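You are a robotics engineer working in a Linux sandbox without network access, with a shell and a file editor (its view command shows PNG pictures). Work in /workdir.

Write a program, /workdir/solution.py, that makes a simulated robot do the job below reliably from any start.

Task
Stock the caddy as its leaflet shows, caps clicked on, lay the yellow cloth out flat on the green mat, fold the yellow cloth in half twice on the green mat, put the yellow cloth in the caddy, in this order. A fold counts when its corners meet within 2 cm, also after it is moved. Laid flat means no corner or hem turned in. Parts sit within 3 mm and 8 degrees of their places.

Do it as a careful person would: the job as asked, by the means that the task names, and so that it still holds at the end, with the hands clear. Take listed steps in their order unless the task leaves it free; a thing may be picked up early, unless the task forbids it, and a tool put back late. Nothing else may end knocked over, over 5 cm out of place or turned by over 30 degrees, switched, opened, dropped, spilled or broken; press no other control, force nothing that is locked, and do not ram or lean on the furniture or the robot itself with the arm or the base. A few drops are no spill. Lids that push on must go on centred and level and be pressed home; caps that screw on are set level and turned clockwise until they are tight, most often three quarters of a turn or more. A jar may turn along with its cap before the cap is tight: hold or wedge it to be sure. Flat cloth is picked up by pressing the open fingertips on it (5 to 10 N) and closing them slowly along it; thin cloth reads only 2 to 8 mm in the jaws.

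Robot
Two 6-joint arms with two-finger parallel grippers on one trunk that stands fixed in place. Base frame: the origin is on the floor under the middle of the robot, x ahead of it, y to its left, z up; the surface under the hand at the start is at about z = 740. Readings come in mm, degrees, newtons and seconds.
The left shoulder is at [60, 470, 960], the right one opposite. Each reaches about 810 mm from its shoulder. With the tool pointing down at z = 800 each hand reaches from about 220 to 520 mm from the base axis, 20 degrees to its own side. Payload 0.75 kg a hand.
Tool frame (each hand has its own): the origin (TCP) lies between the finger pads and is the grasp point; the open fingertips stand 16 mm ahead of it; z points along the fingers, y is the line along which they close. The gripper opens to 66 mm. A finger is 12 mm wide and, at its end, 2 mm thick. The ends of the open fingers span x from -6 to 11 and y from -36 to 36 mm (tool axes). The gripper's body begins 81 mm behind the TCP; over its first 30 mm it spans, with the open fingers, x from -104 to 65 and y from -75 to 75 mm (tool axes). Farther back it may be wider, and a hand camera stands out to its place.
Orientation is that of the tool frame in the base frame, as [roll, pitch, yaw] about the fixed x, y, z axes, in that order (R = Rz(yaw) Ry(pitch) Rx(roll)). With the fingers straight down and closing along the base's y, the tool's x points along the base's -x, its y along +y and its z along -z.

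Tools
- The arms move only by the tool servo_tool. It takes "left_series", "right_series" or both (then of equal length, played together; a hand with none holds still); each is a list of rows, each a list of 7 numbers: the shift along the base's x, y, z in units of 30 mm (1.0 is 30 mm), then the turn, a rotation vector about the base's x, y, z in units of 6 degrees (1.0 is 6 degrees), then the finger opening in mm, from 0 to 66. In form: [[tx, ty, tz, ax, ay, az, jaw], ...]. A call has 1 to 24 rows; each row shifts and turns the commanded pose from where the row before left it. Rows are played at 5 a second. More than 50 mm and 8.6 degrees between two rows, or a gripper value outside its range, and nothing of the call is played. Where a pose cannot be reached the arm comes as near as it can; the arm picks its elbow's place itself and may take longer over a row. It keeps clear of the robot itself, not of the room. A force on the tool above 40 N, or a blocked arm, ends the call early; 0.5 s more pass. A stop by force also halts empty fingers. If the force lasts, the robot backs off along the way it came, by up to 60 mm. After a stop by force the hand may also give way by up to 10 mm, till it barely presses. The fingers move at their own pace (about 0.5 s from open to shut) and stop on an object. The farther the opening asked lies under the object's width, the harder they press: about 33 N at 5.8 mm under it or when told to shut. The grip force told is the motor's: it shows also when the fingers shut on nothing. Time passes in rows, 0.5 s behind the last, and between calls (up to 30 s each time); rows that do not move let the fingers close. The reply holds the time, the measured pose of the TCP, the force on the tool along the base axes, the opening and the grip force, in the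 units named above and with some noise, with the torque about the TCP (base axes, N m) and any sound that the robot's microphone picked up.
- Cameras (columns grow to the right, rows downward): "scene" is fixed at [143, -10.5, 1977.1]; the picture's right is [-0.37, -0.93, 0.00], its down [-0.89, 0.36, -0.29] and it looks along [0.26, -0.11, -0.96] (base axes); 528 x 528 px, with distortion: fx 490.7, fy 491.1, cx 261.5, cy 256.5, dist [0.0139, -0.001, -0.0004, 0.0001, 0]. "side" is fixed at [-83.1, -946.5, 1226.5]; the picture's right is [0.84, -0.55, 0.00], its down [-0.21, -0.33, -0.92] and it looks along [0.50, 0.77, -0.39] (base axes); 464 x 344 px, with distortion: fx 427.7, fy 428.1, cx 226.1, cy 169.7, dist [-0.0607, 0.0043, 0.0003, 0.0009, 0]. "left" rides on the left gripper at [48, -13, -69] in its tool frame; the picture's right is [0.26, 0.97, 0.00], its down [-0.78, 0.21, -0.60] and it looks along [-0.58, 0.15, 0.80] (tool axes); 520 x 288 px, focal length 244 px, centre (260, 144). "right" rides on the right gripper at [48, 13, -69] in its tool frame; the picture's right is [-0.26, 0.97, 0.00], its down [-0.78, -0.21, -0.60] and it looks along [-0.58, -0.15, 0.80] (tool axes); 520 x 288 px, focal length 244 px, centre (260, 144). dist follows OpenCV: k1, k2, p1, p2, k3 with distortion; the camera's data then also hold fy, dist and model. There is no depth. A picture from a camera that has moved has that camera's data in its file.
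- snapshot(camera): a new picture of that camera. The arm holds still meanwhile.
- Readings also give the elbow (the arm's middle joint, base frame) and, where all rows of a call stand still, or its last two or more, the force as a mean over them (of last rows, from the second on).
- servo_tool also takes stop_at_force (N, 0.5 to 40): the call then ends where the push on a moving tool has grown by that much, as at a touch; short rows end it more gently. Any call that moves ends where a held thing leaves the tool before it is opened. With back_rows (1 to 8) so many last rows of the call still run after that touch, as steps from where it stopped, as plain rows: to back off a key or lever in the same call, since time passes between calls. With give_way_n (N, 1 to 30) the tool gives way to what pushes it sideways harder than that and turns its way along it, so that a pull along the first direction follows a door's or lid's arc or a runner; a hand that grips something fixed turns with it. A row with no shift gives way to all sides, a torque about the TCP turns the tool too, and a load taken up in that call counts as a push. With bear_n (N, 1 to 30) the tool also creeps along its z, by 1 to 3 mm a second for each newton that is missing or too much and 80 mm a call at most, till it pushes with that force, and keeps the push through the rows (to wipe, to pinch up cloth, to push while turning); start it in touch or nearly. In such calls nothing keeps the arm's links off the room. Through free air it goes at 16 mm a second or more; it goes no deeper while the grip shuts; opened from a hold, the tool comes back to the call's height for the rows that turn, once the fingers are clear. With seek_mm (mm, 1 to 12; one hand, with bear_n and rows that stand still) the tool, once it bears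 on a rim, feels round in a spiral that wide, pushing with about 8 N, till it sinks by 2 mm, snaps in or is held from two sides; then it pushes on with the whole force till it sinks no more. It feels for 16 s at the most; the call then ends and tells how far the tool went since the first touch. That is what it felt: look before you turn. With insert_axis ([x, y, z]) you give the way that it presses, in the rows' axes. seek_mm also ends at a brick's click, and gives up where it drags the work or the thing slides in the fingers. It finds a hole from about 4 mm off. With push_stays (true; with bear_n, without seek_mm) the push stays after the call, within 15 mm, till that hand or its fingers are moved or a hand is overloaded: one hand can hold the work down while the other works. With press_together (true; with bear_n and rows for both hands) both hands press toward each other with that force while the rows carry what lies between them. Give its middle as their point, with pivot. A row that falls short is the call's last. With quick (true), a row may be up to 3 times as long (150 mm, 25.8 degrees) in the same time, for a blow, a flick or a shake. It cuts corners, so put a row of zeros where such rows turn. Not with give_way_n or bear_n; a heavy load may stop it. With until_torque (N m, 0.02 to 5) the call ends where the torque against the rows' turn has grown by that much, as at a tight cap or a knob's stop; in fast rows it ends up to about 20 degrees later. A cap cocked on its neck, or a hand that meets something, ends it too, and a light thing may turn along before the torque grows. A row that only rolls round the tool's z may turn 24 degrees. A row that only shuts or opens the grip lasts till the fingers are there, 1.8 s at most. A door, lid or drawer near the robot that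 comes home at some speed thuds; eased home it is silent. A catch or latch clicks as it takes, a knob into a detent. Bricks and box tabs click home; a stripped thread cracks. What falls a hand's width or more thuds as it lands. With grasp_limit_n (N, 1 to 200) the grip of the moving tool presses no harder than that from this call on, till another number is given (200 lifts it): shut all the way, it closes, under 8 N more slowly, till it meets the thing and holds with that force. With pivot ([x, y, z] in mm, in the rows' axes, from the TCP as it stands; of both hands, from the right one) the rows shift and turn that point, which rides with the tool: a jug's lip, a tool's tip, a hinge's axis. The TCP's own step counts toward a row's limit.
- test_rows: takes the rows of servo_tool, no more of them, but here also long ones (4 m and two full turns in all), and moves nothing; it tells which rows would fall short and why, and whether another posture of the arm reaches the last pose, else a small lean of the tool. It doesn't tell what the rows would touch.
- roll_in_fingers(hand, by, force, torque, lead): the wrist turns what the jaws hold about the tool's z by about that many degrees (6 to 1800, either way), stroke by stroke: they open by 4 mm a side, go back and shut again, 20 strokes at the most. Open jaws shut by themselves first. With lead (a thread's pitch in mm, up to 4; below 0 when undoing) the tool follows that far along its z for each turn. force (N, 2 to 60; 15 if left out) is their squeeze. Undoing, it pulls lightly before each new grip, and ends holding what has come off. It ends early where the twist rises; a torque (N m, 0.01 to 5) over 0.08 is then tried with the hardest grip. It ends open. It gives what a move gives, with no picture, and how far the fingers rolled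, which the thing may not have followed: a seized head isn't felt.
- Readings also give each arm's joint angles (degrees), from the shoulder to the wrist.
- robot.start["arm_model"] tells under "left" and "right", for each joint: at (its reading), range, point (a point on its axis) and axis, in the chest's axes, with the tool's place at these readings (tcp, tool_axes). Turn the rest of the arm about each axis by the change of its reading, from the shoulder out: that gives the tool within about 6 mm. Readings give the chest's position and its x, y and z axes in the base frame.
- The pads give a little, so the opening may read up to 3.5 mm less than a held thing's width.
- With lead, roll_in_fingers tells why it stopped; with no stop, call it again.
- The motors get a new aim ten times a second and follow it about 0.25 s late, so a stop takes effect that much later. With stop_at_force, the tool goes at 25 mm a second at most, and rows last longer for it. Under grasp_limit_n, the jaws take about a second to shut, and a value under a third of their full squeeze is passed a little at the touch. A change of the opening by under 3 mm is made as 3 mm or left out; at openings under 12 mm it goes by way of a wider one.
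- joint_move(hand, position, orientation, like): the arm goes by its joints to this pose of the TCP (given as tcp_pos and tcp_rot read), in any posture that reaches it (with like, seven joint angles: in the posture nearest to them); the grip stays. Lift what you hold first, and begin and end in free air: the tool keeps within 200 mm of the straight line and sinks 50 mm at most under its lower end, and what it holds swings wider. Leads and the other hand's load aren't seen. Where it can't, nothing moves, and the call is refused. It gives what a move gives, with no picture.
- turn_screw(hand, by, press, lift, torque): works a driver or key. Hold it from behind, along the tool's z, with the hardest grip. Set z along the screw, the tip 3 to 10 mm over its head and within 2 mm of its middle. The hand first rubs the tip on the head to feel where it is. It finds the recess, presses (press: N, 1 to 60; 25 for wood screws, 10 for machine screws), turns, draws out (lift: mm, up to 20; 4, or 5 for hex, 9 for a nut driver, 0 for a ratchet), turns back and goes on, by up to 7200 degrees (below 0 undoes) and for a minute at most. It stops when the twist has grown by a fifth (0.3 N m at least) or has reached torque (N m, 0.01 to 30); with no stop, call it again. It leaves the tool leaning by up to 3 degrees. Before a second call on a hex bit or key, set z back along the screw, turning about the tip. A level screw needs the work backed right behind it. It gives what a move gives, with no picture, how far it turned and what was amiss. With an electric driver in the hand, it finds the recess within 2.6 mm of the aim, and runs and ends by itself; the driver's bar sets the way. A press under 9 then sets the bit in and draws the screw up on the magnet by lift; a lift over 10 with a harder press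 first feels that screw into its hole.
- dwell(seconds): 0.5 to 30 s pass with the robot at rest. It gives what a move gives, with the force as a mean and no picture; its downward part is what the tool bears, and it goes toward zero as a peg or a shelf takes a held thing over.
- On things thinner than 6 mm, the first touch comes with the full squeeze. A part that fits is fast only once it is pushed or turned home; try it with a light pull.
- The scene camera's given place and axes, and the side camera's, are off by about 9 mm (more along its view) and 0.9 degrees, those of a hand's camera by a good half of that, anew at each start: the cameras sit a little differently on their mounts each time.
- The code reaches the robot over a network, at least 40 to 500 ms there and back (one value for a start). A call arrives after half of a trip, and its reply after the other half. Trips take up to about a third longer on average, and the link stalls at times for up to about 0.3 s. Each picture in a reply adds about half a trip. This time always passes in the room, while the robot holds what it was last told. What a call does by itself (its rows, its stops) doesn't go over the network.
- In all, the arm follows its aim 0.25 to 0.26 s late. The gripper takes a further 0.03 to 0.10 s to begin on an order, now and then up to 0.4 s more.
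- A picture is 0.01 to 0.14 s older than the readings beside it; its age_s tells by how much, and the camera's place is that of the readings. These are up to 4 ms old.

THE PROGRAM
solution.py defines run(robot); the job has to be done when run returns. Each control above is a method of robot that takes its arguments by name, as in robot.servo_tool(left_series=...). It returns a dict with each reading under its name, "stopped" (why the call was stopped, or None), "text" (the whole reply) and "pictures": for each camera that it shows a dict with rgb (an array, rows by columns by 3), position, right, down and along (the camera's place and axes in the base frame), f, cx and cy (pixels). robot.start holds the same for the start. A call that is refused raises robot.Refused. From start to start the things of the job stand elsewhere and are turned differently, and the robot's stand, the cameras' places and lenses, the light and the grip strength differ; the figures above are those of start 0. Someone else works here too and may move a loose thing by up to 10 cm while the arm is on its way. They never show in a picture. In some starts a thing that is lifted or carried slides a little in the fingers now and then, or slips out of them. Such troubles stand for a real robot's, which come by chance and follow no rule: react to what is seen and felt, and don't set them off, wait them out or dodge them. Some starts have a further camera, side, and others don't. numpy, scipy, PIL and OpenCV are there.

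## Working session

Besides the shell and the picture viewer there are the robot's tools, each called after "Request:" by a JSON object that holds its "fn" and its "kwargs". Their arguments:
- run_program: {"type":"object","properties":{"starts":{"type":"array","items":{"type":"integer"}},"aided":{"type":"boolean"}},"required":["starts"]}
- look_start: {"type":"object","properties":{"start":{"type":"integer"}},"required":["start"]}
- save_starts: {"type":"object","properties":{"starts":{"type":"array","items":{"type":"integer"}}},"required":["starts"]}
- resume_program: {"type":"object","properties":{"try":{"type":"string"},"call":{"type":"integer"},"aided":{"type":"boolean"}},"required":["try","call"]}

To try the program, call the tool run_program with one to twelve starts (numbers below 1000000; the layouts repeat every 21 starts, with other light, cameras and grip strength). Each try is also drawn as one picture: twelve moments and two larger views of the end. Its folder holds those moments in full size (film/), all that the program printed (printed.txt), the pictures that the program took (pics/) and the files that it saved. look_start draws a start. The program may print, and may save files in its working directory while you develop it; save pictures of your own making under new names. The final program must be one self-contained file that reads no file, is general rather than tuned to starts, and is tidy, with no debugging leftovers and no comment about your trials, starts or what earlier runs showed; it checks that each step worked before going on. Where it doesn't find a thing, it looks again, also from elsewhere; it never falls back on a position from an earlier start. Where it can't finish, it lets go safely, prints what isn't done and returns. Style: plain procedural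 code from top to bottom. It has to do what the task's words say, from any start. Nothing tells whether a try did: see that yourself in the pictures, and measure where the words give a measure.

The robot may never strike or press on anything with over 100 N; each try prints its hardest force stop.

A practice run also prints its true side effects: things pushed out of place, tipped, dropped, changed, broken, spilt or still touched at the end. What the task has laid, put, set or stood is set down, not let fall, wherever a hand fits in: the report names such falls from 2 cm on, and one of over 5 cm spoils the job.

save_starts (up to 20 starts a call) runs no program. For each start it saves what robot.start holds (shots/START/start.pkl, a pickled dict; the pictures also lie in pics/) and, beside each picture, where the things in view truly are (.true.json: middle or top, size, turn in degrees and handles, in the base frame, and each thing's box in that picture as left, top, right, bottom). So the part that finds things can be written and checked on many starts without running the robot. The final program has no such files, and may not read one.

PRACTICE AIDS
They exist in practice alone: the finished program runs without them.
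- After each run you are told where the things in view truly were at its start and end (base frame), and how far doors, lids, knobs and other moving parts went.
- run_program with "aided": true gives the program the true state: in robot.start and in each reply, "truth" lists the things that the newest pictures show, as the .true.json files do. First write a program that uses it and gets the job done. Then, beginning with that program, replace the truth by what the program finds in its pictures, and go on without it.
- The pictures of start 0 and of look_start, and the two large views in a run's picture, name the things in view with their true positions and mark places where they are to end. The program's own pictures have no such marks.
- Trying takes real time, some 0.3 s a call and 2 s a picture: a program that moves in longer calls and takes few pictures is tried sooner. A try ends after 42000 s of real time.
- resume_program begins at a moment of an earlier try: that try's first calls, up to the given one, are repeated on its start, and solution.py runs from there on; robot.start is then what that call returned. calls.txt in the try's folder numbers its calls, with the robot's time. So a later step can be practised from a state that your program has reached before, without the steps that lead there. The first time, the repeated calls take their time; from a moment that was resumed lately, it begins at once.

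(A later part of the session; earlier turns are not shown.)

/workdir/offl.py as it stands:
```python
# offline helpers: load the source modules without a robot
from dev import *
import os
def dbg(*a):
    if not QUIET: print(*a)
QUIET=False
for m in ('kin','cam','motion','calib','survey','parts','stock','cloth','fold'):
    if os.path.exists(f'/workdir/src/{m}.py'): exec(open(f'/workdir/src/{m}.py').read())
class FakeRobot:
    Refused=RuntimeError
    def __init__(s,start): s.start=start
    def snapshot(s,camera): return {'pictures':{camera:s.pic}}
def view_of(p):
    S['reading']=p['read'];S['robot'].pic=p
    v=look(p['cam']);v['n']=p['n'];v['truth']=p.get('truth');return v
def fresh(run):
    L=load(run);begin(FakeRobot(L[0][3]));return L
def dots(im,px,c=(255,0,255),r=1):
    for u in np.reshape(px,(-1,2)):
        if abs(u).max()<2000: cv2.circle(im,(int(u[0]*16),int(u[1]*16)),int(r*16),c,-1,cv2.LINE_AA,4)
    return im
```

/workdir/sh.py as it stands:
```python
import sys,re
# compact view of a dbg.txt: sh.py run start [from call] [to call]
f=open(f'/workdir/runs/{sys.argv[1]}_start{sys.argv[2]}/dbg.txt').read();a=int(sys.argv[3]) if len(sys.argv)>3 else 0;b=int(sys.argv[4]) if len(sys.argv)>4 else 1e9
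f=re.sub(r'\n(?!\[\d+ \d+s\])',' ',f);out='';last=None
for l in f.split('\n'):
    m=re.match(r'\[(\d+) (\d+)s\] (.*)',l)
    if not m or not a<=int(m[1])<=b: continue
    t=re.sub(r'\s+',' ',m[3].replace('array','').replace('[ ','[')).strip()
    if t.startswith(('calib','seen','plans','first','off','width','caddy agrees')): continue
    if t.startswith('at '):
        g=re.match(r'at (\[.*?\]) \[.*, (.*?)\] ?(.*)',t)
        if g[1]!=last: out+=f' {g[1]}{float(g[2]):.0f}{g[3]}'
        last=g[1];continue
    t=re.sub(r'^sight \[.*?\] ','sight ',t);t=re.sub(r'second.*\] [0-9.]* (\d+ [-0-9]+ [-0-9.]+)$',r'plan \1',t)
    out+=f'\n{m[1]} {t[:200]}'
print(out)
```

```bash
cd /workdir; python3 sh.py 011 11 115 | cut -c1-400; python3 sh.py 011 13 105 175| cut -c1-400; cut -c1-200 runs/011_start10/dbg.txt | grep -v "seen [tplc]\|seen br"
```

```text
117 sight 0.68 [325, 56] [42, 63] brush EST [-7.4 -12.7 33.6] 2 TRUE (([-8.5, -10. ]), 35.0, 1) [-11.1 -8.9 11.6]1 [-4.6 -0.2 4.5]0 [-2.2 -0.6 1.7]1 [-0.3 -0.1 -1.3]5 [1.7 0.2 -1.4]7 [-1.9 -0.8 3.4]-5
126 sight 0.7 [355, 60] [43, 61] brush EST [-5.8 -9. 43.4] 0 TRUE (([-7.5, -6. ]), 45.0, 2) [-9.3 -5.3 21.4]1 [-3.7 -0.2 6.6]1 [-2.9 -0.2 2.7]1 [0.7 -0. -1.3]5 [2.4 0. -1.3]6 [-0.4 0.4 9.4]-4
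135 sight 0.75 [339, 58] [46, 63] brush EST [-7.9 -8.4 37.8] 0 TRUE (([-9.5, -5. ]), 39.0, 2) [-11.1 -3.7 15.8]0 [-3.7 -2.1 4.8]1 [-2.1 -0.2 2.6]0 [0.2 0.1 -1.8]3 [1.1 -0.4 -2.1]10 [-4.3 -0.8 4.5]-5
144 sight 0.74 [345, 49] [42, 64] brush EST [-6.2 -7.9 43.5] 1 TRUE (([-7.5, -5. ]), 45.0, 1) [-9.5 -4.6 21.5]1 [-3.7 -2.3 6.1]2 [-2.4 0.3 1.1]2 [1.4 0.9 -1.7]3 [1.7 0.8 -1.7]3 [-3.1 0.4 5.9]-6
153 sight 0.78 [349, 55] [42, 54] brush EST [-6.8 -10.5 42.2] 1 TRUE (([-8.5, -7. ]), 44.0, 1) [-10.4 -6.3 20.2]0 [-4.9 -0.1 6. ]2 [-1.2 -0.5 2.9]0 [0.9 -0.6 -1.3]5 [1.5 -0.5 -1.4]5 [-3.2 0.7 3.9]-6
162 sight 0.77 [348, 63] [42, 64] brush EST [-5.4 -8.5 43.2] 1 TRUE (([-7.5, -5. ]), 45.0, 2) [-8. -4.9 21.2]0 [-1.7 -1.3 7.4]2 [-5.1 0.6 -1.4]5 [-1.6 -0.7 3.8]-0 [0.1 0.7 -1.5]4 [1.7 0.5 -1.7]5 [-3.4 -0.5 4.8]-7
172 sight 0.76 [358, 51] [44, 59] brush EST [-5.8 -7.2 44.2] 1 TRUE (([-7.5, -4. ]), 45.0, 1) [-8. -3. 22.2]1 [-3.6 -4.1 7.8]2 [0.7 0.6 3.1]4 [-4.2 1.7 -0.9]1 [-6.1 2. -1. ]0 [1.8 -0.9 -1.6]2 [-2.9 -0.6 4.2]-7
183 sight 0.79 [371, 74] [45, 68] brush EST [-3.4 -9.6 45.6] 1 TRUE (([-5.5, -6. ]), 47.0, 1) [-6.9 -6.6 23.6]1 [-6.4 0.3 4.4]3 [-1.8 1. 4.7]0 [-2.9 1.1 -1.1]2 [-0.4 0.2 6.2]1 [1.8 -0.3 -1.5]5 [2. -0.4 -1.3]3 [-4.8 -2. 1.5]-6
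194 sight 0.78 [346, 49] [44, 62] brush EST [-5.7 -10.2 43.1] 1 TRUE (([-7.5, -7. ]), 44.0, 0) [-9.4 -6.7 21.1]1 [-4. -0.8 6.4]2 [-2. 0.7 1.4]2 [-3.4 0.8 -0.8]-0 [-3. 1.1 1.5]-1 [1.1 -0.8 -0.8]0 [1.7 -0.8 -1. ]5

108 plan 20 293 89.59539647966966 [-48. -20.4 92.8]-1
120 sight 0.68 [330, 75] [39, 76] brush EST [-9.3 -9.4 36.3] 4 TRUE (([-10.5, -10. ]), 30.0, 1) [-12.7 -8.8 14.4]0
124 sight 0.62 [322, 84] [49, 71] brush EST [-9.4 -7.1 33.2] 2 TRUE (([-10.5, -8. ]), 28.0, 2) [-11.7 -4.8 11.2]0 [-4. -1.2 5.5]-0 [0.1 -1.7 3.8]2 [-2.7 -2.6 -3.5]-3 [-5.4 -1.7 -2.2]-7 [-1.8 -0.5 1.7]1 [0. -0.5 -2.6]4 [0.7 5.8 10.1]-7
135 sight 0.64 [339, 71] [42, 77] brush EST [-5.6 -9.2 41.3] 1 TRUE (([-6.5, -9. ]), 36.0, 3) [-7.9 -6.5 19.3]1 [-2.8 -1.7 6.6]1 [-0.2 -1.4 2.8]3 [-3.4 -0.3 -1.3]-3 [-2.4 -0.3 -2.5]1 [0.1 0. -5.1]2 [-0.2 -0.2 -11.4]2 [ 2.9 0.8 -16.5]7 [ 3.1 0.8 -16.6]13 [ 3.3 0.8 -16.7]16
148 sight 0.52 [332, 77] [19, 37] brush EST [1.9 -0.8 7.3] 2 TRUE (([1.5, 0. ]), 0.0, 1) [ 0.9 -2.6 -14.7]12 [-4.5 -2.3 1.7]-8
153 sight 0.69 [335, 63] [59, 81] brush EST [-6.3 -5.6 38.5] 3 TRUE (([-6.5, -6. ]), 33.0, 3) [-6. -4.5 16.6]0 [-1.5 -1.3 7.4]3 [-1.2 -2.4 2.1]3 [-1.5 -2.4 2. ]-1 [-2.9 -1.7 0.3]-3 [-2.2 -0.5 -5. ]2 [-1.2 0.1 -13.4]2 [ 1.4 0.5 -16.6]9 [ 2.8 0.3 -16.9]14 [ 3. 0.3 -17. ]17
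166 sight 0.49 [333, 70] [27, 39] brush EST [2.5 -0.6 6.2] 3 TRUE (([1.5, 0. ]), 0.0, 2) [ 0.5 -3.2 -15.8]16 [-2.3 -2.2 1.4]-8
171 sight 0.71 [350, 82] [65, 68] brush EST [-8. -3.9 41.8] 2 TRUE (([-8.5, -4. ]), 35.0, 4) [-7.2 -0.2 19.8]1 [-3.9 -0.7 7.3]4 [-1.2 -0. 7. ]9 [7.3 0.4 5.2]14 [4.3 1.7 5.6]17
[14 16s] calib right [ 0.   0.2 -0.1  5.1  0.1 -3.5 -0.  -0.   0.1 -0.8  0.3  0.1  4.6 -1.5 -8.7] [ 492.1 -243.2    1.3] [161 149 123 121 155 176] [180 149 123 121 156 181] [0.99, 0.98, 1.03]
[29 38s] calib left [  2.    0.3  -0.6  -2.1   0.8   1.1 -22.    7.3   0.3  -0.1   0.8  -0.3  -5.6  -5.6   0.8] [ 492.1 -243.2    1.3] [217 197 189 186] [219 199 190 188] [0.99, 0.98, 1.03]
[30 41s] STOP None [('left hand out of reach, approached as far as the arm can', 'row 5 (row 5: joint 5 at its end (1 is at the shoulder); short by 10.0 mm and 2.0 degrees)')]
[32 44s] seen bottle [ 298.  -162.2  740. ] 0.56
[34 50s] first bottle [ 301.7 -163.5   35.4] 0.66 0.39
[41 58s] seen bottle [ 292.  -151.2  740. ] 0.57
[43 60s] first bottle [ 304.9 -164.9   67.1] 0.7 0.39
[50 68s] seen bottle [ 292.  -151.2  740. ] 0.57
[52 71s] first bottle [ 304.3 -165.4   -1.4] 0.69 0.38
[59 79s] seen bottle [ 291.  -151.2  740. ] 0.58
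[61 82s] first bottle [ 305.1 -164.4   56.2] 0.71 0.37
[68 90s] seen bottle [ 292.  -151.2  740. ] 0.57
[70 92s] first bottle [ 304.8 -165.3   50.5] 0.7 0.31
```

```bash
cd /workdir && ls && wc -l src/*.py exp/*.py
```

```text
b.sh
build.py
cal1.pkl
cal1.py
cal2.py
cal3.py
dev.py
devlog.py
err.txt
exp
fing.py
fing2.py
lint.py
m2.py
mont.py
offl.py
pics
reg.py
replay.py
runs
sh.py
shots
solution.py
src
start0
t1.py
t10.py
t11.py
t12.py
t13.py
t14.py
t15.py
t16.py
t2.py
t3.py
t4.py
t5.py
t6.py
t7.py
t8.py
t9.py
v
  263 src/calib.py
   96 src/cam.py
  102 src/kin.py
  155 src/motion.py
  186 src/parts.py
  444 src/stock.py
   44 src/survey.py
   13 exp/e1.py
   22 exp/e2.py
   26 exp/e3.py
   15 exp/e4.py
   12 exp/e5.py
   15 exp/e6.py
   11 exp/e7.py
   55 exp/lib0.py
 1459 total
```

```bash
cd /workdir && cat src/kin.py src/cam.py src/motion.py
```

```text
import numpy as np
import cv2
from scipy import ndimage
from scipy.optimize import least_squares
from scipy.spatial.transform import Rotation

# Lengths are in mm and angles in degrees. A pose is a pair (position, rotation matrix).

HANDS = ("left", "right")
TABLE = 740.0
UP = np.array([0.0, 0.0, 1.0])
SHOULDER = {"left": np.array([60.0, 470.0, 960.0]), "right": np.array([60.0, -470.0, 960.0])}
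UPPER_ARM = np.array([59.55, 0.0, 300.0])
FOREARM = 300.0
HAND_LENGTH = 199.7
FLANGE_TO_TOOL = np.array([[0.0, 0, 1], [0, 1, 0], [-1, 0, 0]])
JOINT_LOW = np.array([-170, -100, 20, -170, -100, -170])
JOINT_HIGH = np.array([170, 67, 172, 170, 122, 170])
OPEN = 66.0
TIP = 16.0

S = {}  # what the program knows at the moment: readings, commands, calibration, places of things


# ---------------------------------------------------------------- geometry and kinematics

def unit(v):
    return np.asarray(v, float) / max(np.linalg.norm(v), 1e-9)


def wrap(angle):
    return (angle + 180.0) % 360.0 - 180.0


def heading(v):
    return np.degrees(np.arctan2(v[1], v[0]))


def towards(angle):
    return np.array([np.cos(np.radians(angle)), np.sin(np.radians(angle)), 0.0])


def at(xy, z):
    return np.array([xy[0], xy[1], z], float)


def turn(vector):
    return cv2.Rodrigues(np.radians(np.asarray(vector, float)))[0]


def turn_vector(R):
    return Rotation.from_matrix(R).as_rotvec(degrees=True)


def tool_frame(azimuth, lean, roll=0.0):
    """Fingers leaning from straight down towards azimuth; without roll they close along a level line."""
    return turn([0, 0, azimuth]) @ turn([0, -lean, 0]) @ turn([0, 0, roll]) @ np.diag([-1.0, 1, -1])


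def chain(hand, q):
    """Axes of the six joints, a point on each, and the tool's pose."""
    R = turn([0, 0, q[0]])
    axes = [UP, R[:, 1], R[:, 1]]
    elbow = SHOULDER[hand] + R @ turn([0, q[1], 0]) @ UPPER_ARM
    R = R @ turn([0, q[1] + q[2] - 90, 0])
    wrist = elbow + FOREARM * R[:, 0]
    axes.append(R[:, 0])
    R = R @ turn([q[3], 0, 0])
    axes.append(R[:, 1])
    R = R @ turn([0, q[4], 0]) @ turn([q[5], 0, 0])
    axes.append(R[:, 0])
    points = [SHOULDER[hand], SHOULDER[hand], elbow, wrist, wrist, wrist]
    return np.array(axes), np.array(points), (wrist + HAND_LENGTH * R[:, 0], R @ FLANGE_TO_TOOL)


def joints_for(hand, pose, near=None):
    """Joint angles for a pose, elbow up, with the wrist turned nearest to `near`."""
    p, R = pose
    d = p - HAND_LENGTH * R[:, 2] - SHOULDER[hand]
    upper, span = np.linalg.norm(UPPER_ARM), np.linalg.norm(d)
    rise = np.degrees(np.arctan2(d[2], np.hypot(d[0], d[1])))
    at_shoulder = np.degrees(np.arccos(np.clip((upper**2 + span**2 - FOREARM**2) / (2 * upper * span), -1, 1)))
    at_wrist = np.degrees(np.arccos(np.clip((FOREARM**2 + span**2 - upper**2) / (2 * FOREARM * span), -1, 1)))
    q0 = heading(d)
    q1 = np.degrees(np.arctan2(UPPER_ARM[2], UPPER_ARM[0])) - rise - at_shoulder
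    q2 = at_wrist - rise + 90 - q1
    M = (turn([0, 0, q0]) @ turn([0, at_wrist - rise, 0])).T @ R @ FLANGE_TO_TOOL.T
    q3, q5 = np.degrees([np.arctan2(M[1, 0], -M[2, 0]), np.arctan2(M[0, 1], M[0, 2])])
    q4 = np.degrees(np.arccos(np.clip(M[0, 0], -1, 1)))
    options = [np.array([q0, q1, q2, q3, q4, q5]), np.array([q0, q1, q2, q3 + 180, -q4, q5 + 180])]
    if near is None:
        options[1][3:] = wrap(options[1][3:])
        return min(options, key=lambda q: abs(q[3]))
    return min((near + wrap(q - near) for q in options), key=lambda q: np.abs(q - near).sum())


def within_limits(q):
    return bool(np.all(q >= JOINT_LOW) and np.all(q <= JOINT_HIGH))


def blend(a, b, s):
    return a[0] + s * (b[0] - a[0]), turn(s * turn_vector(b[1] @ a[1].T)) @ a[1]
# ---------------------------------------------------------------- cameras and outlines

def project(view, points):
    """Pixels (column, row) of points; those behind the camera go far off the picture."""
    c = (points - view["t"]) @ view["R"]
    depth = c[..., 2:]
    xy = np.where(depth > 5, c[..., :2] / np.maximum(depth, 5), 50.0)
    r2 = np.minimum((xy**2).sum(-1, keepdims=True), 1.5)
    return xy * (1 + view["k"][0] * r2 + view["k"][1] * r2**2) * view["f"] + view["centre"]


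def rays(view, pixels):
    seen = (np.asarray(pixels, float) - view["centre"]) / view["f"]
    xy = seen
    for _ in range(4):
        r2 = (xy**2).sum(-1, keepdims=True)
        xy = seen / (1 + view["k"][0] * r2 + view["k"][1] * r2**2)
    d = np.concatenate([xy, np.ones_like(xy[..., :1])], -1) @ view["R"].T
    return d / np.linalg.norm(d, axis=-1, keepdims=True)


def on_plane(view, pixels, z):
    d = rays(view, pixels)
    return view["t"] + d * (z - view["t"][2]) / np.minimum(d[..., 2:], -1e-3)


def sample(image, pixels, outside=0.0, order=1):
    return ndimage.map_coordinates(image, [pixels[..., 1], pixels[..., 0]], order=order, cval=outside)


def raw_view(name, picture):
    """A picture with its camera as the robot reports it."""
    u, _, v = np.linalg.svd(np.array([picture["right"], picture["down"], picture["along"]], float).T)
    return {"name": name, "rgb": picture["rgb"], "R": u @ v, "t": np.array(picture["position"], float),
            "f": np.array([picture["f"], picture.get("fy", picture["f"])], float),
            "centre": np.array([picture["cx"], picture["cy"]]) - 0.5, "k": list(picture.get("dist", [0, 0]))[:2],
            "free": np.ones(picture["rgb"].shape[:2], np.float32)}


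def nudged(view, x):
    """The view with its camera turned (x[:3]) and shifted (x[3:6]) in its own axes."""
    return dict(view, R=view["R"] @ turn(x[:3]), t=view["t"] + view["R"] @ x[3:6])


def line_samples(a, b, outward, step):
    """Rows of (point, tangent, outward direction) along a straight edge."""
    count = max(2, int(np.linalg.norm(b - a) / step))
    points = a + ((np.arange(count) + 0.5) / count)[:, None] * (b - a)
    return np.c_[points, np.tile(np.r_[unit(b - a), outward], (count, 1))]


def box_outline(low, high, eye, step):
    """Samples of those edges of an upright box that form its outline seen from `eye`."""
    ends, out = np.array([low, high], float), []
    for along in range(3):
        i, j = (along + 1) % 3, (along + 2) % 3
        for si in (0, 1):
            for sj in (0, 1):
                if ((eye[i] > ends[si, i]) == si) == ((eye[j] > ends[sj, j]) == sj):
                    continue
                a, outward = ends[0].copy(), np.zeros(3)
                a[i], a[j] = ends[si, i], ends[sj, j]
                outward[i], outward[j] = 2 * si - 1, 2 * sj - 1
                b = a.copy()
                b[along] = ends[1, along]
                out.append(line_samples(a, b, outward, step))
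    return np.vstack(out)


def find_edges(view, image, samples, radius, least):
    """Searches across each sample for the place where `image` rises outwards.

    Returns the pixels found, the outline's normals and which samples found an edge."""
    points = samples[:, :3]
    start = project(view, points)
    along = project(view, points + 0.5 * samples[:, 3:6]) - start
    along /= np.maximum(np.linalg.norm(along, axis=1, keepdims=True), 1e-9)
    normal = along[:, ::-1] * [1, -1]
    normal *= np.sign(((project(view, points + 0.5 * samples[:, 6:9]) - start) * normal).sum(1))[:, None]
    steps = np.arange(-radius - 1, radius + 1.01, 0.5)
    line = start[:, None] + steps[:, None] * normal[:, None]
    profile = sum(sample(image, line + k * along[:, None], np.nan) for k in (-1, 0, 1)) / 3
    free = sample(view["free"], line, order=0)
    rise = np.nan_to_num(profile[:, 2:] - profile[:, :-2]) * free[:, 1:-1]
    steps = steps[1:-1]
    row = np.arange(len(points))
    best = np.clip((rise * np.exp(-0.7 * (steps / radius)**2)).argmax(1), 1, len(steps) - 2)
    before, peak, after = rise[row, best - 1], rise[row, best], rise[row, best + 1]
    offset = steps[best] + 0.5 * np.clip(0.5 * (before - after) / np.minimum(before - 2 * peak + after, -1e-6), -1, 1)
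    found = (peak > least) & (free[:, len(steps) // 2 + 1] > 0) & (peak >= before) & (peak >= after)
    return start + offset[:, None] * normal, normal, found


def edge_errors(view, points, pixels, normals):
    return ((project(view, points) - pixels) * normals).sum(1)

# ---------------------------------------------------------------- moving the arms

PLAY = np.array([0.05, 0.55, 0.45, 0.15, 0.15, 0.0])  # how far each joint trails its command through friction
STIFFNESS = np.array([5.0, 5, 4, 2.5, 2, 2.5])  # N m for each degree that a joint is held back


class Stuck(Exception):
    """The step at hand cannot be carried on."""


def call(tool, **arguments):
    try:
        reply = getattr(S["robot"], tool)(**arguments)
    except S["robot"].Refused as refusal:
        raise Stuck(f"{tool} was refused: {refusal}")
    if "time" in reply:
        S["reading"] = reply
    return reply


def reading(hand, name):
    return S["reading"][f"{hand}_{name}"]


def read_joints(hand):
    mirror = 1 if hand == "right" else -1
    return np.delete(reading(hand, "joint angles"), 2) * np.array([mirror, 1, 1, mirror, 1, mirror])


def tool_pose(hand):
    """Where the tool truly is: the readings with the calibration applied."""
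    q, model = read_joints(hand), S["model"][hand]
    p, R = chain(hand, q + model[:6])[2]
    return p + model[6:9] + reading(hand, "tcp_pos") - chain(hand, q)[2][0], R


def true_joints(hand):
    return joints_at(hand, tool_pose(hand), read_joints(hand))


def joints_at(hand, pose, near=None):
    return joints_for(hand, (pose[0] - S["model"][hand][6:9], pose[1]), near)


def reachable(hand, pose):
    return within_limits(joints_at(hand, pose))


def command_for(hand, q):
    """The pose to ask for so that the joints stand at q, against their friction and the push that is wanted."""
    axes, points, (tcp, _) = chain(hand, q)
    give = np.cross(axes, tcp - points) @ S["push"][hand] / 1000 / STIFFNESS
    return chain(hand, q - S["model"][hand][:6] + PLAY * S["play"][hand] + give)[2]


def rows_for(hand, joints, push=None):
    """Rows that lead a hand from where it is through these joint angles, building up a push (N) on the way."""
    q, rows = true_joints(hand), []
    last = command_for(hand, q)
    pushes = np.linspace(S["push"][hand], np.zeros(3) if push is None else push, len(joints) + 1)[1:]
    for goal, S["push"][hand] in zip(joints, pushes):
        S["play"][hand] = np.clip(S["play"][hand] + (goal - q) / 0.15, -1, 1)
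        q, pose = goal, command_for(hand, goal)
        rows.append(np.r_[(pose[0] - last[0]) / 30, turn_vector(pose[1] @ last[1].T) / 6, S["jaw"][hand]])
        last = pose
    return np.array(rows)


def send(rows, **options):
    """Plays rows for one hand or both. True if all of them ran."""
    count = len(next(iter(rows.values())))
    split = {hand: [] for hand in rows}
    for i in range(count):
        parts = max(int(max(np.linalg.norm(r[i, :3]) * 30 / 49, np.linalg.norm(r[i, 3:6]) * 6 / 8.4)) + 1
                    for r in rows.values())
        for hand, r in rows.items():
            split[hand] += [[float(v) for v in (*(r[i, :6] / parts), r[i, 6])]] * parts
    for first in range(0, len(next(iter(split.values()))), 24):
        series = {hand + "_series": r[first:first + 24] for hand, r in split.items()}
        reply = call("servo_tool", **series, **options)
        S["sounds"] += " ".join(str(value) for key, value in reply.items() if "sound" in key or "heard" in key)
        if reply["stopped"] or any("out of reach" in key for key in reply):
            dbg("STOP", reply["stopped"], [(k, v) for k, v in reply.items() if "out of reach" in k])
            for hand in rows:
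                S["play"][hand], S["push"][hand] = np.zeros(6), np.zeros(3)
            return False
    return True


def steps_between(a, b, step):
    turned = np.linalg.norm(turn_vector(b[1] @ a[1].T))
    return int(max(np.linalg.norm(b[0] - a[0]) / step, turned / min(7.0, step / 3))) + 1


def follow(paths, step=38.0, jaws=None, rest=0, **options):
    """Moves hands in straight lines through their lists of poses, in time with each other, then rests for some rows."""
    S["jaw"].update(jaws or {})
    last = {hand: tool_pose(hand) for hand in paths}
    joints = {hand: [true_joints(hand)] for hand in paths}
    for goals in zip(*paths.values()):
        goals = dict(zip(paths, goals))
        count = max(steps_between(last[hand], goals[hand], step) for hand in paths)
        for hand in paths:
            for k in range(1, count + 1):
                joints[hand].append(joints_at(hand, blend(last[hand], goals[hand], k / count), joints[hand][-1]))
        last = goals
    return send({hand: rows_for(hand, q[1:] + q[-1:] * rest) for hand, q in joints.items()}, **options)


def go(hand, *poses, jaw=None, **options):
    return follow({hand: poses}, jaws=None if jaw is None else {hand: jaw}, **options)


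def swing(goals, jaw=None):
    """Moves hands through free air by their joints, which also unwinds the wrists."""
    ends = {hand: (true_joints(hand), joints_at(hand, pose)) for hand, pose in goals.items()}
    count = 1
    for hand, (a, b) in ends.items():
        way = [chain(hand, a + (b - a) * s)[2] for s in np.linspace(0, 1, 7)]
        count = max(count, int(6 * max(max(np.linalg.norm(v[0] - u[0]) / 44,
                                           np.linalg.norm(turn_vector(v[1] @ u[1].T)) / 7.8)
                                       for u, v in zip(way, way[1:]))) + 1)
        if jaw is not None:
            S["jaw"][hand] = jaw
    shares = np.arange(1, count + 1)[:, None] / count
    send({hand: rows_for(hand, a + (b - a) * shares) for hand, (a, b) in ends.items()})
    for hand, pose in goals.items():
        if np.abs(true_joints(hand) - ends[hand][1]).max() > 25:
            p, R = chain(hand, ends[hand][1] - S["model"][hand][:6])[2]
            mirror = 1 if hand == "right" else -1
            like = np.insert(ends[hand][1] * np.array([mirror, 1, 1, mirror, 1, mirror]), 2, 0.0)
            call("joint_move", hand=hand, position=p.tolist(), like=like.tolist(),
                 orientation=Rotation.from_matrix(R).as_euler("xyz", degrees=True).tolist())


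def press(hands, force):
    """Has hands that touch something bear straight down on it with this force, without sliding."""
    return send({hand: rows_for(hand, [true_joints(hand)] * 3, -force * UP) for hand in hands})


def still(hands, jaws, **options):
    """Rows that only work the fingers, one for each opening in `jaws`."""
    for hand in hands:
        S["jaw"][hand] = jaws[-1]
    return send({hand: np.c_[np.zeros((len(jaws), 6)), jaws] for hand in hands}, **options)


def shifted(pose, by):
    return pose[0] + by, pose[1]


def pose_with(point, place, R):
    """The pose that brings a point given in the tool's frame to a place."""
    return place - R @ point, R
```

```bash
cd /workdir && cat src/calib.py src/survey.py
```

```text
# ---------------------------------------------------------------- colours

def hue_sat_val(view):
    """Hue in degrees, saturation and brightness, with the camera's colour cast taken out once it is known."""
    if "hsv" not in view:
        rgb = view["rgb"].astype(np.float32) * S["gain"].get(view["name"], np.ones(3)).astype(np.float32) / 255
        view["hsv"] = cv2.split(cv2.cvtColor(cv2.GaussianBlur(rgb, (0, 0), 0.7), cv2.COLOR_RGB2HSV))
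    return view["hsv"]


def ramp(value, low, high):
    return np.clip((value - low) / (high - low), 0, 1)


def hue_near(hue, middle, width, soft=4.0):
    return ramp(width - np.abs(wrap(hue - middle)), -soft, soft)


def mat_colour(view):
    hue, sat, val = hue_sat_val(view)
    return hue_near(hue, 152, 35) * ramp(sat, 0.15, 0.25) * ramp(val, 0.1, 0.16)


def mat_brightness(view):
    on_mat = mat_colour(view) > 0.9
    return float(np.median(hue_sat_val(view)[2][on_mat])) if on_mat.sum() > 200 else 0.4


# ---------------------------------------------------------------- the caddy, and calibration on it

# In the caddy's own frame: origin under its middle, x towards the rack.
CADDY_LOW, CADDY_HIGH = np.array([-133.0, -100, 0]), np.array([133.0, 100, 28])
RACK_LOW, RACK_HIGH = np.array([72.0, -97, 4]), np.array([130.0, 97, 26])
TRAY_MIDDLE = np.array([-29.0, 0, 4])
MODEL_SPREAD = np.array([1.2, 0.8, 0.8, 2.5, 2.5, 2.5, 14, 5, 3, 0.4, 0.4, 0.4, 4, 4, 7])


def from_caddy(points, caddy=None):
    x, y, yaw = S["caddy"] if caddy is None else caddy
    return points @ turn([0, 0, yaw]).T + [x, y, TABLE]


def to_caddy(points, caddy=None):
    x, y, yaw = S["caddy"] if caddy is None else caddy
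    return (points - [x, y, TABLE]) @ turn([0, 0, yaw])


def camera_in_tool(hand):
    side = 1 if hand == "right" else -1
    u, _, v = np.linalg.svd([[-0.2557 * side, -0.7759, -0.5768], [0.9668, -0.205 * side, -0.1526 * side],
                             [0, -0.5967, 0.8025]])
    return {"R": u @ v, "t": np.array([48, 12.7 * side, -69.5])}


def finger_outline(opening):
    """Samples of the fingertips' edges that the hand's own camera sees, in the tool's frame."""
    out = []
    for side in (-1, 1):
        y = opening / 2
        far, near = np.array([0.1, side * (y + 0.35), 16]), np.array([10.0, side * (y + 0.55), 16.4])
        inner, outer = np.array([-0.347, side * 0.09, -1]), np.array([0.216, side * 0.4, -1])
        back = near + [0, side * 0.5, 0]
        out += [line_samples(far + inner, far + 25 * inner, [-1, -side, 0], 2),
                line_samples(0.9 * far + 0.1 * near, 0.15 * far + 0.85 * near, [0, -side, 3], 1),
                line_samples(back + outer, back + 19 * outer, [1, side, 1], 2)]
    return np.vstack(out)


def clear_of_fingers(view, opening):
    camera = nudged(dict(view, **camera_in_tool(view["name"])), S["model"][view["name"]][9:])
    hidden = np.zeros(view["rgb"].shape[:2], np.uint8)
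    for side in (-1, 1):
        finger = np.array([[0, 0, 16], [10, 1, 16.5], [-24, 6, -54], [22, 22, -26], [28, 24, -40], [27, 24, -52],
                           [27, 4, -52], [-20, 25, -54]])
        pixels = project(camera, (finger + [0, opening / 2, 0]) * [1, side, 1])
        cv2.fillConvexPoly(hidden, cv2.convexHull(np.clip(pixels, -3000, 3000).astype(np.int32)), 1)
    margin = 9 if view["name"] in S["gain"] else 31
    return (1 - cv2.dilate(hidden, np.ones((margin, margin), np.uint8))).astype(np.float32)


def calibrated(raw, model):
    """A hand camera's view put right by a model: six joint offsets, a shift, and the camera's seat."""
    axes, points, _ = raw["chain"]
    view = nudged(raw, model[9:])
    for axis, point, offset in list(zip(axes, points, model))[::-1]:
        R = turn(axis * offset)
        view["R"], view["t"] = R @ view["R"], point + R @ (view["t"] - point)
    view["t"] = view["t"] + model[6:9]
    return view


def look(name):
    raw = raw_view(name, call("snapshot", camera=name)["pictures"][name])
    if name not in HANDS:
        return nudged(raw, S["model"][name])
    raw["chain"] = chain(name, read_joints(name))
    raw["free"] = clear_of_fingers(raw, reading(name, "gripper_width"))
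    return dict(calibrated(raw, S["model"][name]), raw=raw)


def fit_mount(hand, views):
    """Finds how the camera sits on the hand from the outline of the open fingers."""
    background = np.max([view["rgb"].max(2) for view in views], 0)
    image = cv2.GaussianBlur(np.minimum(background, 130).astype(np.float32), (0, 0), 0.7)
    camera = dict(views[0], **camera_in_tool(hand), free=np.ones(image.shape, np.float32))
    samples, x = finger_outline(OPEN), np.zeros(6)
    for radius in (40, 25, 12, 6, 3):
        pixels, normals, found = find_edges(nudged(camera, x), image, samples, radius, 6)
        edges = samples[found, :3], pixels[found], normals[found]
        x = least_squares(lambda x: np.r_[softened(edge_errors(nudged(camera, x), *edges), radius / 6),
                                          0.5 * x / MODEL_SPREAD[9:]], x).x
    S["model"][hand][9:] = x
    S["fingers"][hand] = camera, edges


def softened(errors, scale):
    """Errors whose squares grow ever more slowly beyond `scale`, so that strays count little."""
    return np.sign(errors) * scale * np.sqrt(np.log1p((errors / scale)**2))


def grid(xs, ys, z):
    return np.array([[x, y, z] for x in xs for y in ys], float)


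def caddy_patches(view):
    """Pairs of points on and round the caddy and a map of the colour that belongs there."""
    _, sat, val = hue_sat_val(view)
    level = mat_brightness(view)
    white = ramp(sat, 0.28, 0.18) * ramp(val, 0.9 * level, 1.2 * level)
    dark = ramp(val, 0.75 * level, 0.55 * level) * ramp(sat, 0.6, 0.45)
    around = np.vstack([grid(np.linspace(-130, 110, 8), (-116, 116), 10), grid([-152], np.linspace(-90, 90, 6), 10)])
    patches = [(grid(np.linspace(-120, 52, 6), np.linspace(-88, 88, 6), 8), white),
               (grid((80, 101, 122), np.linspace(-88, 88, 8), 27), dark), (around, mat_colour(view))]
    return [(points, np.where(view["free"] > 0, cv2.blur(colour, (3, 3)), 0.4)) for points, colour in patches]


def search_caddy(view, near=(520.0, -150.0, 0.0), within=330):
    """The caddy's place (x, y, yaw) that best explains a view, and its score from 0 to 1."""
    patches = caddy_patches(view)
    best, score = np.array(near), 0.0
    for reach, step, yaws in ((within, 15, np.arange(-24, 25, 8)), (16, 4, np.arange(-6, 7, 2))):
        shifts = grid(*[np.arange(-reach, reach + 1, step)] * 2, 0)
        centre, score = best, 0.0
        for yaw in yaws:
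            caddy = centre + [0, 0, yaw]
            scores = np.mean([sample(colour, project(view, from_caddy(points, caddy) + shifts[:, None]), 0.3, 0).mean(1)
                              for points, colour in patches], 0)
            if scores.max() > score:
                best, score = caddy + shifts[scores.argmax()], scores.max()
    return best, score


def aimed_at_caddy(view, reach, count):
    """The view with its camera turned so that the caddy appears where it is known to be: the likeliest ways."""
    patches = [(from_caddy(points), colour) for points, colour in caddy_patches(view)]
    angles = np.linspace(-reach, reach, 13)
    turns = np.array([[a, b, c, 0, 0, 0] for a in angles for b in angles for c in angles[2:11:2]])
    scores = np.array([sum(sample(colour, project(nudged(view, x), points), 0.4, 0).mean() for points, colour in patches)
                       for x in turns])
    chosen = []
    for _ in range(count):
        x = turns[scores.argmax()]
        scores[np.linalg.norm(turns - x, axis=1) < 0.35 * reach] = 0
        chosen.append(nudged(view, x))
    return chosen


def greenness(view):
    rgb = view["rgb"] * S["gain"].get(view["name"], np.ones(3))
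    return cv2.GaussianBlur((rgb[..., 1] - rgb[..., 0]).astype(np.float32), (0, 0), 0.7)


def brightness(view):
    return cv2.GaussianBlur(view["rgb"].min(2).astype(np.float32), (0, 0), 0.6)


def caddy_edges(view, radius, caddy=None):
    """Points of the caddy's outline and the rack's, in the caddy's frame, with their pixels and normals."""
    eye = to_caddy(view["t"], caddy)
    shell, rack = box_outline(CADDY_LOW, CADDY_HIGH, eye, 6), box_outline(RACK_LOW, RACK_HIGH, eye, 4)
    at_rim = eye + (rack[:, :3] - eye) * ((CADDY_HIGH[2] - eye[2]) / (rack[:, 2:3] - eye[2]))
    hidden = (np.abs(at_rim[:, :2]) > RACK_HIGH[:2] + 0.5).any(1)
    rack[hidden & (rack[:, 0] > RACK_LOW[0]), 2] = CADDY_HIGH[2]
    rack = rack[~hidden | (rack[:, 0] > RACK_LOW[0]) & (rack[:, 5] == 0)]
    R = turn([0, 0, (S["caddy"] if caddy is None else caddy)[2]])
    edges = []
    for samples, image, least in ((shell, greenness(view), 5), (rack, brightness(view), 10)):
        placed = np.c_[from_caddy(samples[:, :3], caddy), samples[:, 3:6] @ R.T, samples[:, 6:] @ R.T]
        pixels, normals, found = find_edges(view, image, placed, radius, least)
        edges.append((samples[found, :3], pixels[found], normals[found]))
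    return tuple(np.vstack(column) for column in zip(*edges))


def fitted_to_caddy(view, radii, spread=(3, 3, 3, 12, 12, 12)):
    """The view with its camera moved so that the caddy's outline fits, and the edges that agree."""
    x = np.zeros(6)
    for radius in radii:
        points, pixels, normals = caddy_edges(nudged(view, x), radius)
        placed = from_caddy(points)
        x = least_squares(lambda x: np.r_[softened(edge_errors(nudged(view, x), placed, pixels, normals), radius / 5),
                                          x / spread], x).x
    good = np.abs(edge_errors(nudged(view, x), placed, pixels, normals)) < 1.0
    return nudged(view, x), (points[good], pixels[good], normals[good])


def adjust(hand, sightings, free_caddy, scale=1.0):
    """Fits a hand's model, and if asked the caddy's place, to the edges seen in several views."""
    camera, fingers = S["fingers"][hand]

    def errors(x):
        caddy = S["caddy"] + x[15:] * free_caddy
        seen = [edge_errors(calibrated(raw, x[:15]), from_caddy(points, caddy), pixels, normals)
                for raw, (points, pixels, normals) in sightings]
        return np.r_[0.35 * softened(np.concatenate(seen), scale),
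                     softened(edge_errors(nudged(camera, x[9:15]), *fingers), 0.5),
                     0.6 * x[:15] / MODEL_SPREAD, 0.001 * x[15:]]

    x = least_squares(errors, np.r_[S["model"][hand], 0, 0, 0], x_scale="jac").x
    S["model"][hand], S["caddy"] = x[:15], S["caddy"] + x[15:] * free_caddy


def learn_colour_cast(name, views):
    floor = from_caddy(grid(np.linspace(-95, 40, 8), np.linspace(-65, 65, 8), 4))
    seen = []
    for view in views:
        pixels = project(view, floor)
        rgb = np.stack([sample(view["rgb"][..., c], pixels, order=0) for c in range(3)], 1).astype(float)
        seen += [c / c.mean() for c, free in zip(rgb, sample(view["free"], pixels, order=0))
                 if free and 0.7 * c.max() < c.min() and 90 < c.max() < 250]
    S["gain"][name] = 1 / np.median(seen, 0) if len(seen) > 10 else np.ones(3)


def calibrate_from(hand, views, free_caddy):
    """Calibrates an arm from its camera's views of the caddy. Returns the number of views that fit well."""
    raws = [view["raw"] for view in views]
    fit_mount(hand, raws)
    S["gain"][hand] = np.ones(3)
    for raw in raws:
        raw["free"] = clear_of_fingers(raw, OPEN)
    sightings = []
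    for raw in raws:
        view = calibrated(raw, S["model"][hand])
        fits = [fitted_to_caddy(v, (9, 6, 4, 2.5))[1] for v in [view] + aimed_at_caddy(view, 8, 3)]
        sightings.append((raw, max(fits, key=lambda edges: len(edges[0]))))
    for scale in (20, 2):
        adjust(hand, [sighting for sighting in sightings if len(sighting[1][0]) > 60] or sightings, free_caddy, scale)
    for radius in (4, 2.5):
        sightings = [(raw, caddy_edges(calibrated(raw, S["model"][hand]), radius)) for raw in raws]
        adjust(hand, sightings, free_caddy)
    views = [calibrated(raw, S["model"][hand]) for raw in raws]
    learn_colour_cast(hand, views)
    agreeing = [(np.abs(edge_errors(view, from_caddy(points), pixels, normals)) < 1).sum()
                for view, (_, (points, pixels, normals)) in zip(views, sightings)]
    dbg("calib", hand, S["model"][hand].round(1), S["caddy"].round(1), np.array(agreeing), np.array([len(s[1][0]) for s in sightings]), S["gain"][hand].round(2).tolist())
    return views, sum(count > 60 for count in agreeing)


def begin(robot):
    S.clear()
    S.update(robot=robot, reading=robot.start, sounds="", gain={}, fingers={}, jaw={hand: OPEN for hand in HANDS},
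             play={hand: np.zeros(6) for hand in HANDS}, push={hand: np.zeros(3) for hand in HANDS},
             model={"left": np.zeros(15), "right": np.zeros(15), "scene": np.zeros(6), "side": np.zeros(6)})


# ---------------------------------------------------------------- looking round

PARKED = {"left": (np.array([330.0, 400, 1030]), tool_frame(-15, 0)),
          "right": (np.array([330.0, -470, 1030]), tool_frame(0, 0))}
# Views of the caddy: azimuth from the line from the shoulder, lean, distance, and the point looked at (caddy's x).
CALIBRATION_VIEWS = {"right": [(-20, 0, 440, 0), (-55, 0, 400, 0), (-25, 15, 300, 80), (10, 20, 320, 70),
                               (30, 0, 360, 20), (-5, -20, 380, 0)],
                     "left": [(0, 8, 450, 0), (-30, 15, 420, 0), (-8, 28, 390, 20), (9, 12, 420, 40)]}


def radial(hand, point):
    return heading(point[:2] - SHOULDER[hand][:2])


def viewpoint(hand, target, azimuth, lean, distance, lowest=905.0):
    """A reachable pose from which the hand's camera has `target` between the fingers."""
    camera = camera_in_tool(hand)
    for _ in range(30):
        pose = pose_with(camera["t"] + distance * camera["R"][:, 2], target, tool_frame(azimuth, lean))
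        if pose[0][2] < lowest:
            distance += 12
        elif np.linalg.norm(pose[0] - HAND_LENGTH * pose[1][:, 2] - SHOULDER[hand]) > 575:
            lean, distance = lean + 2, distance + 4
        elif pose[0][0] < 270 or not reachable(hand, pose):
            lean -= 3
        else:
            break
    return pose


def look_from(hand, pose):
    swing({hand: pose}, OPEN)
    return look(hand)


def calibrate(hand, free_caddy):
    views = []
    for azimuth, lean, distance, x in CALIBRATION_VIEWS[hand]:
        target = from_caddy(np.array([x, 0.0, 10.0]))
        views.append(look_from(hand, viewpoint(hand, target, radial(hand, target) + azimuth, lean, distance)))
        if free_caddy and len(views) == 1:
            S["caddy"] = search_caddy(views[0])[0]
    return calibrate_from(hand, views, free_caddy)
```

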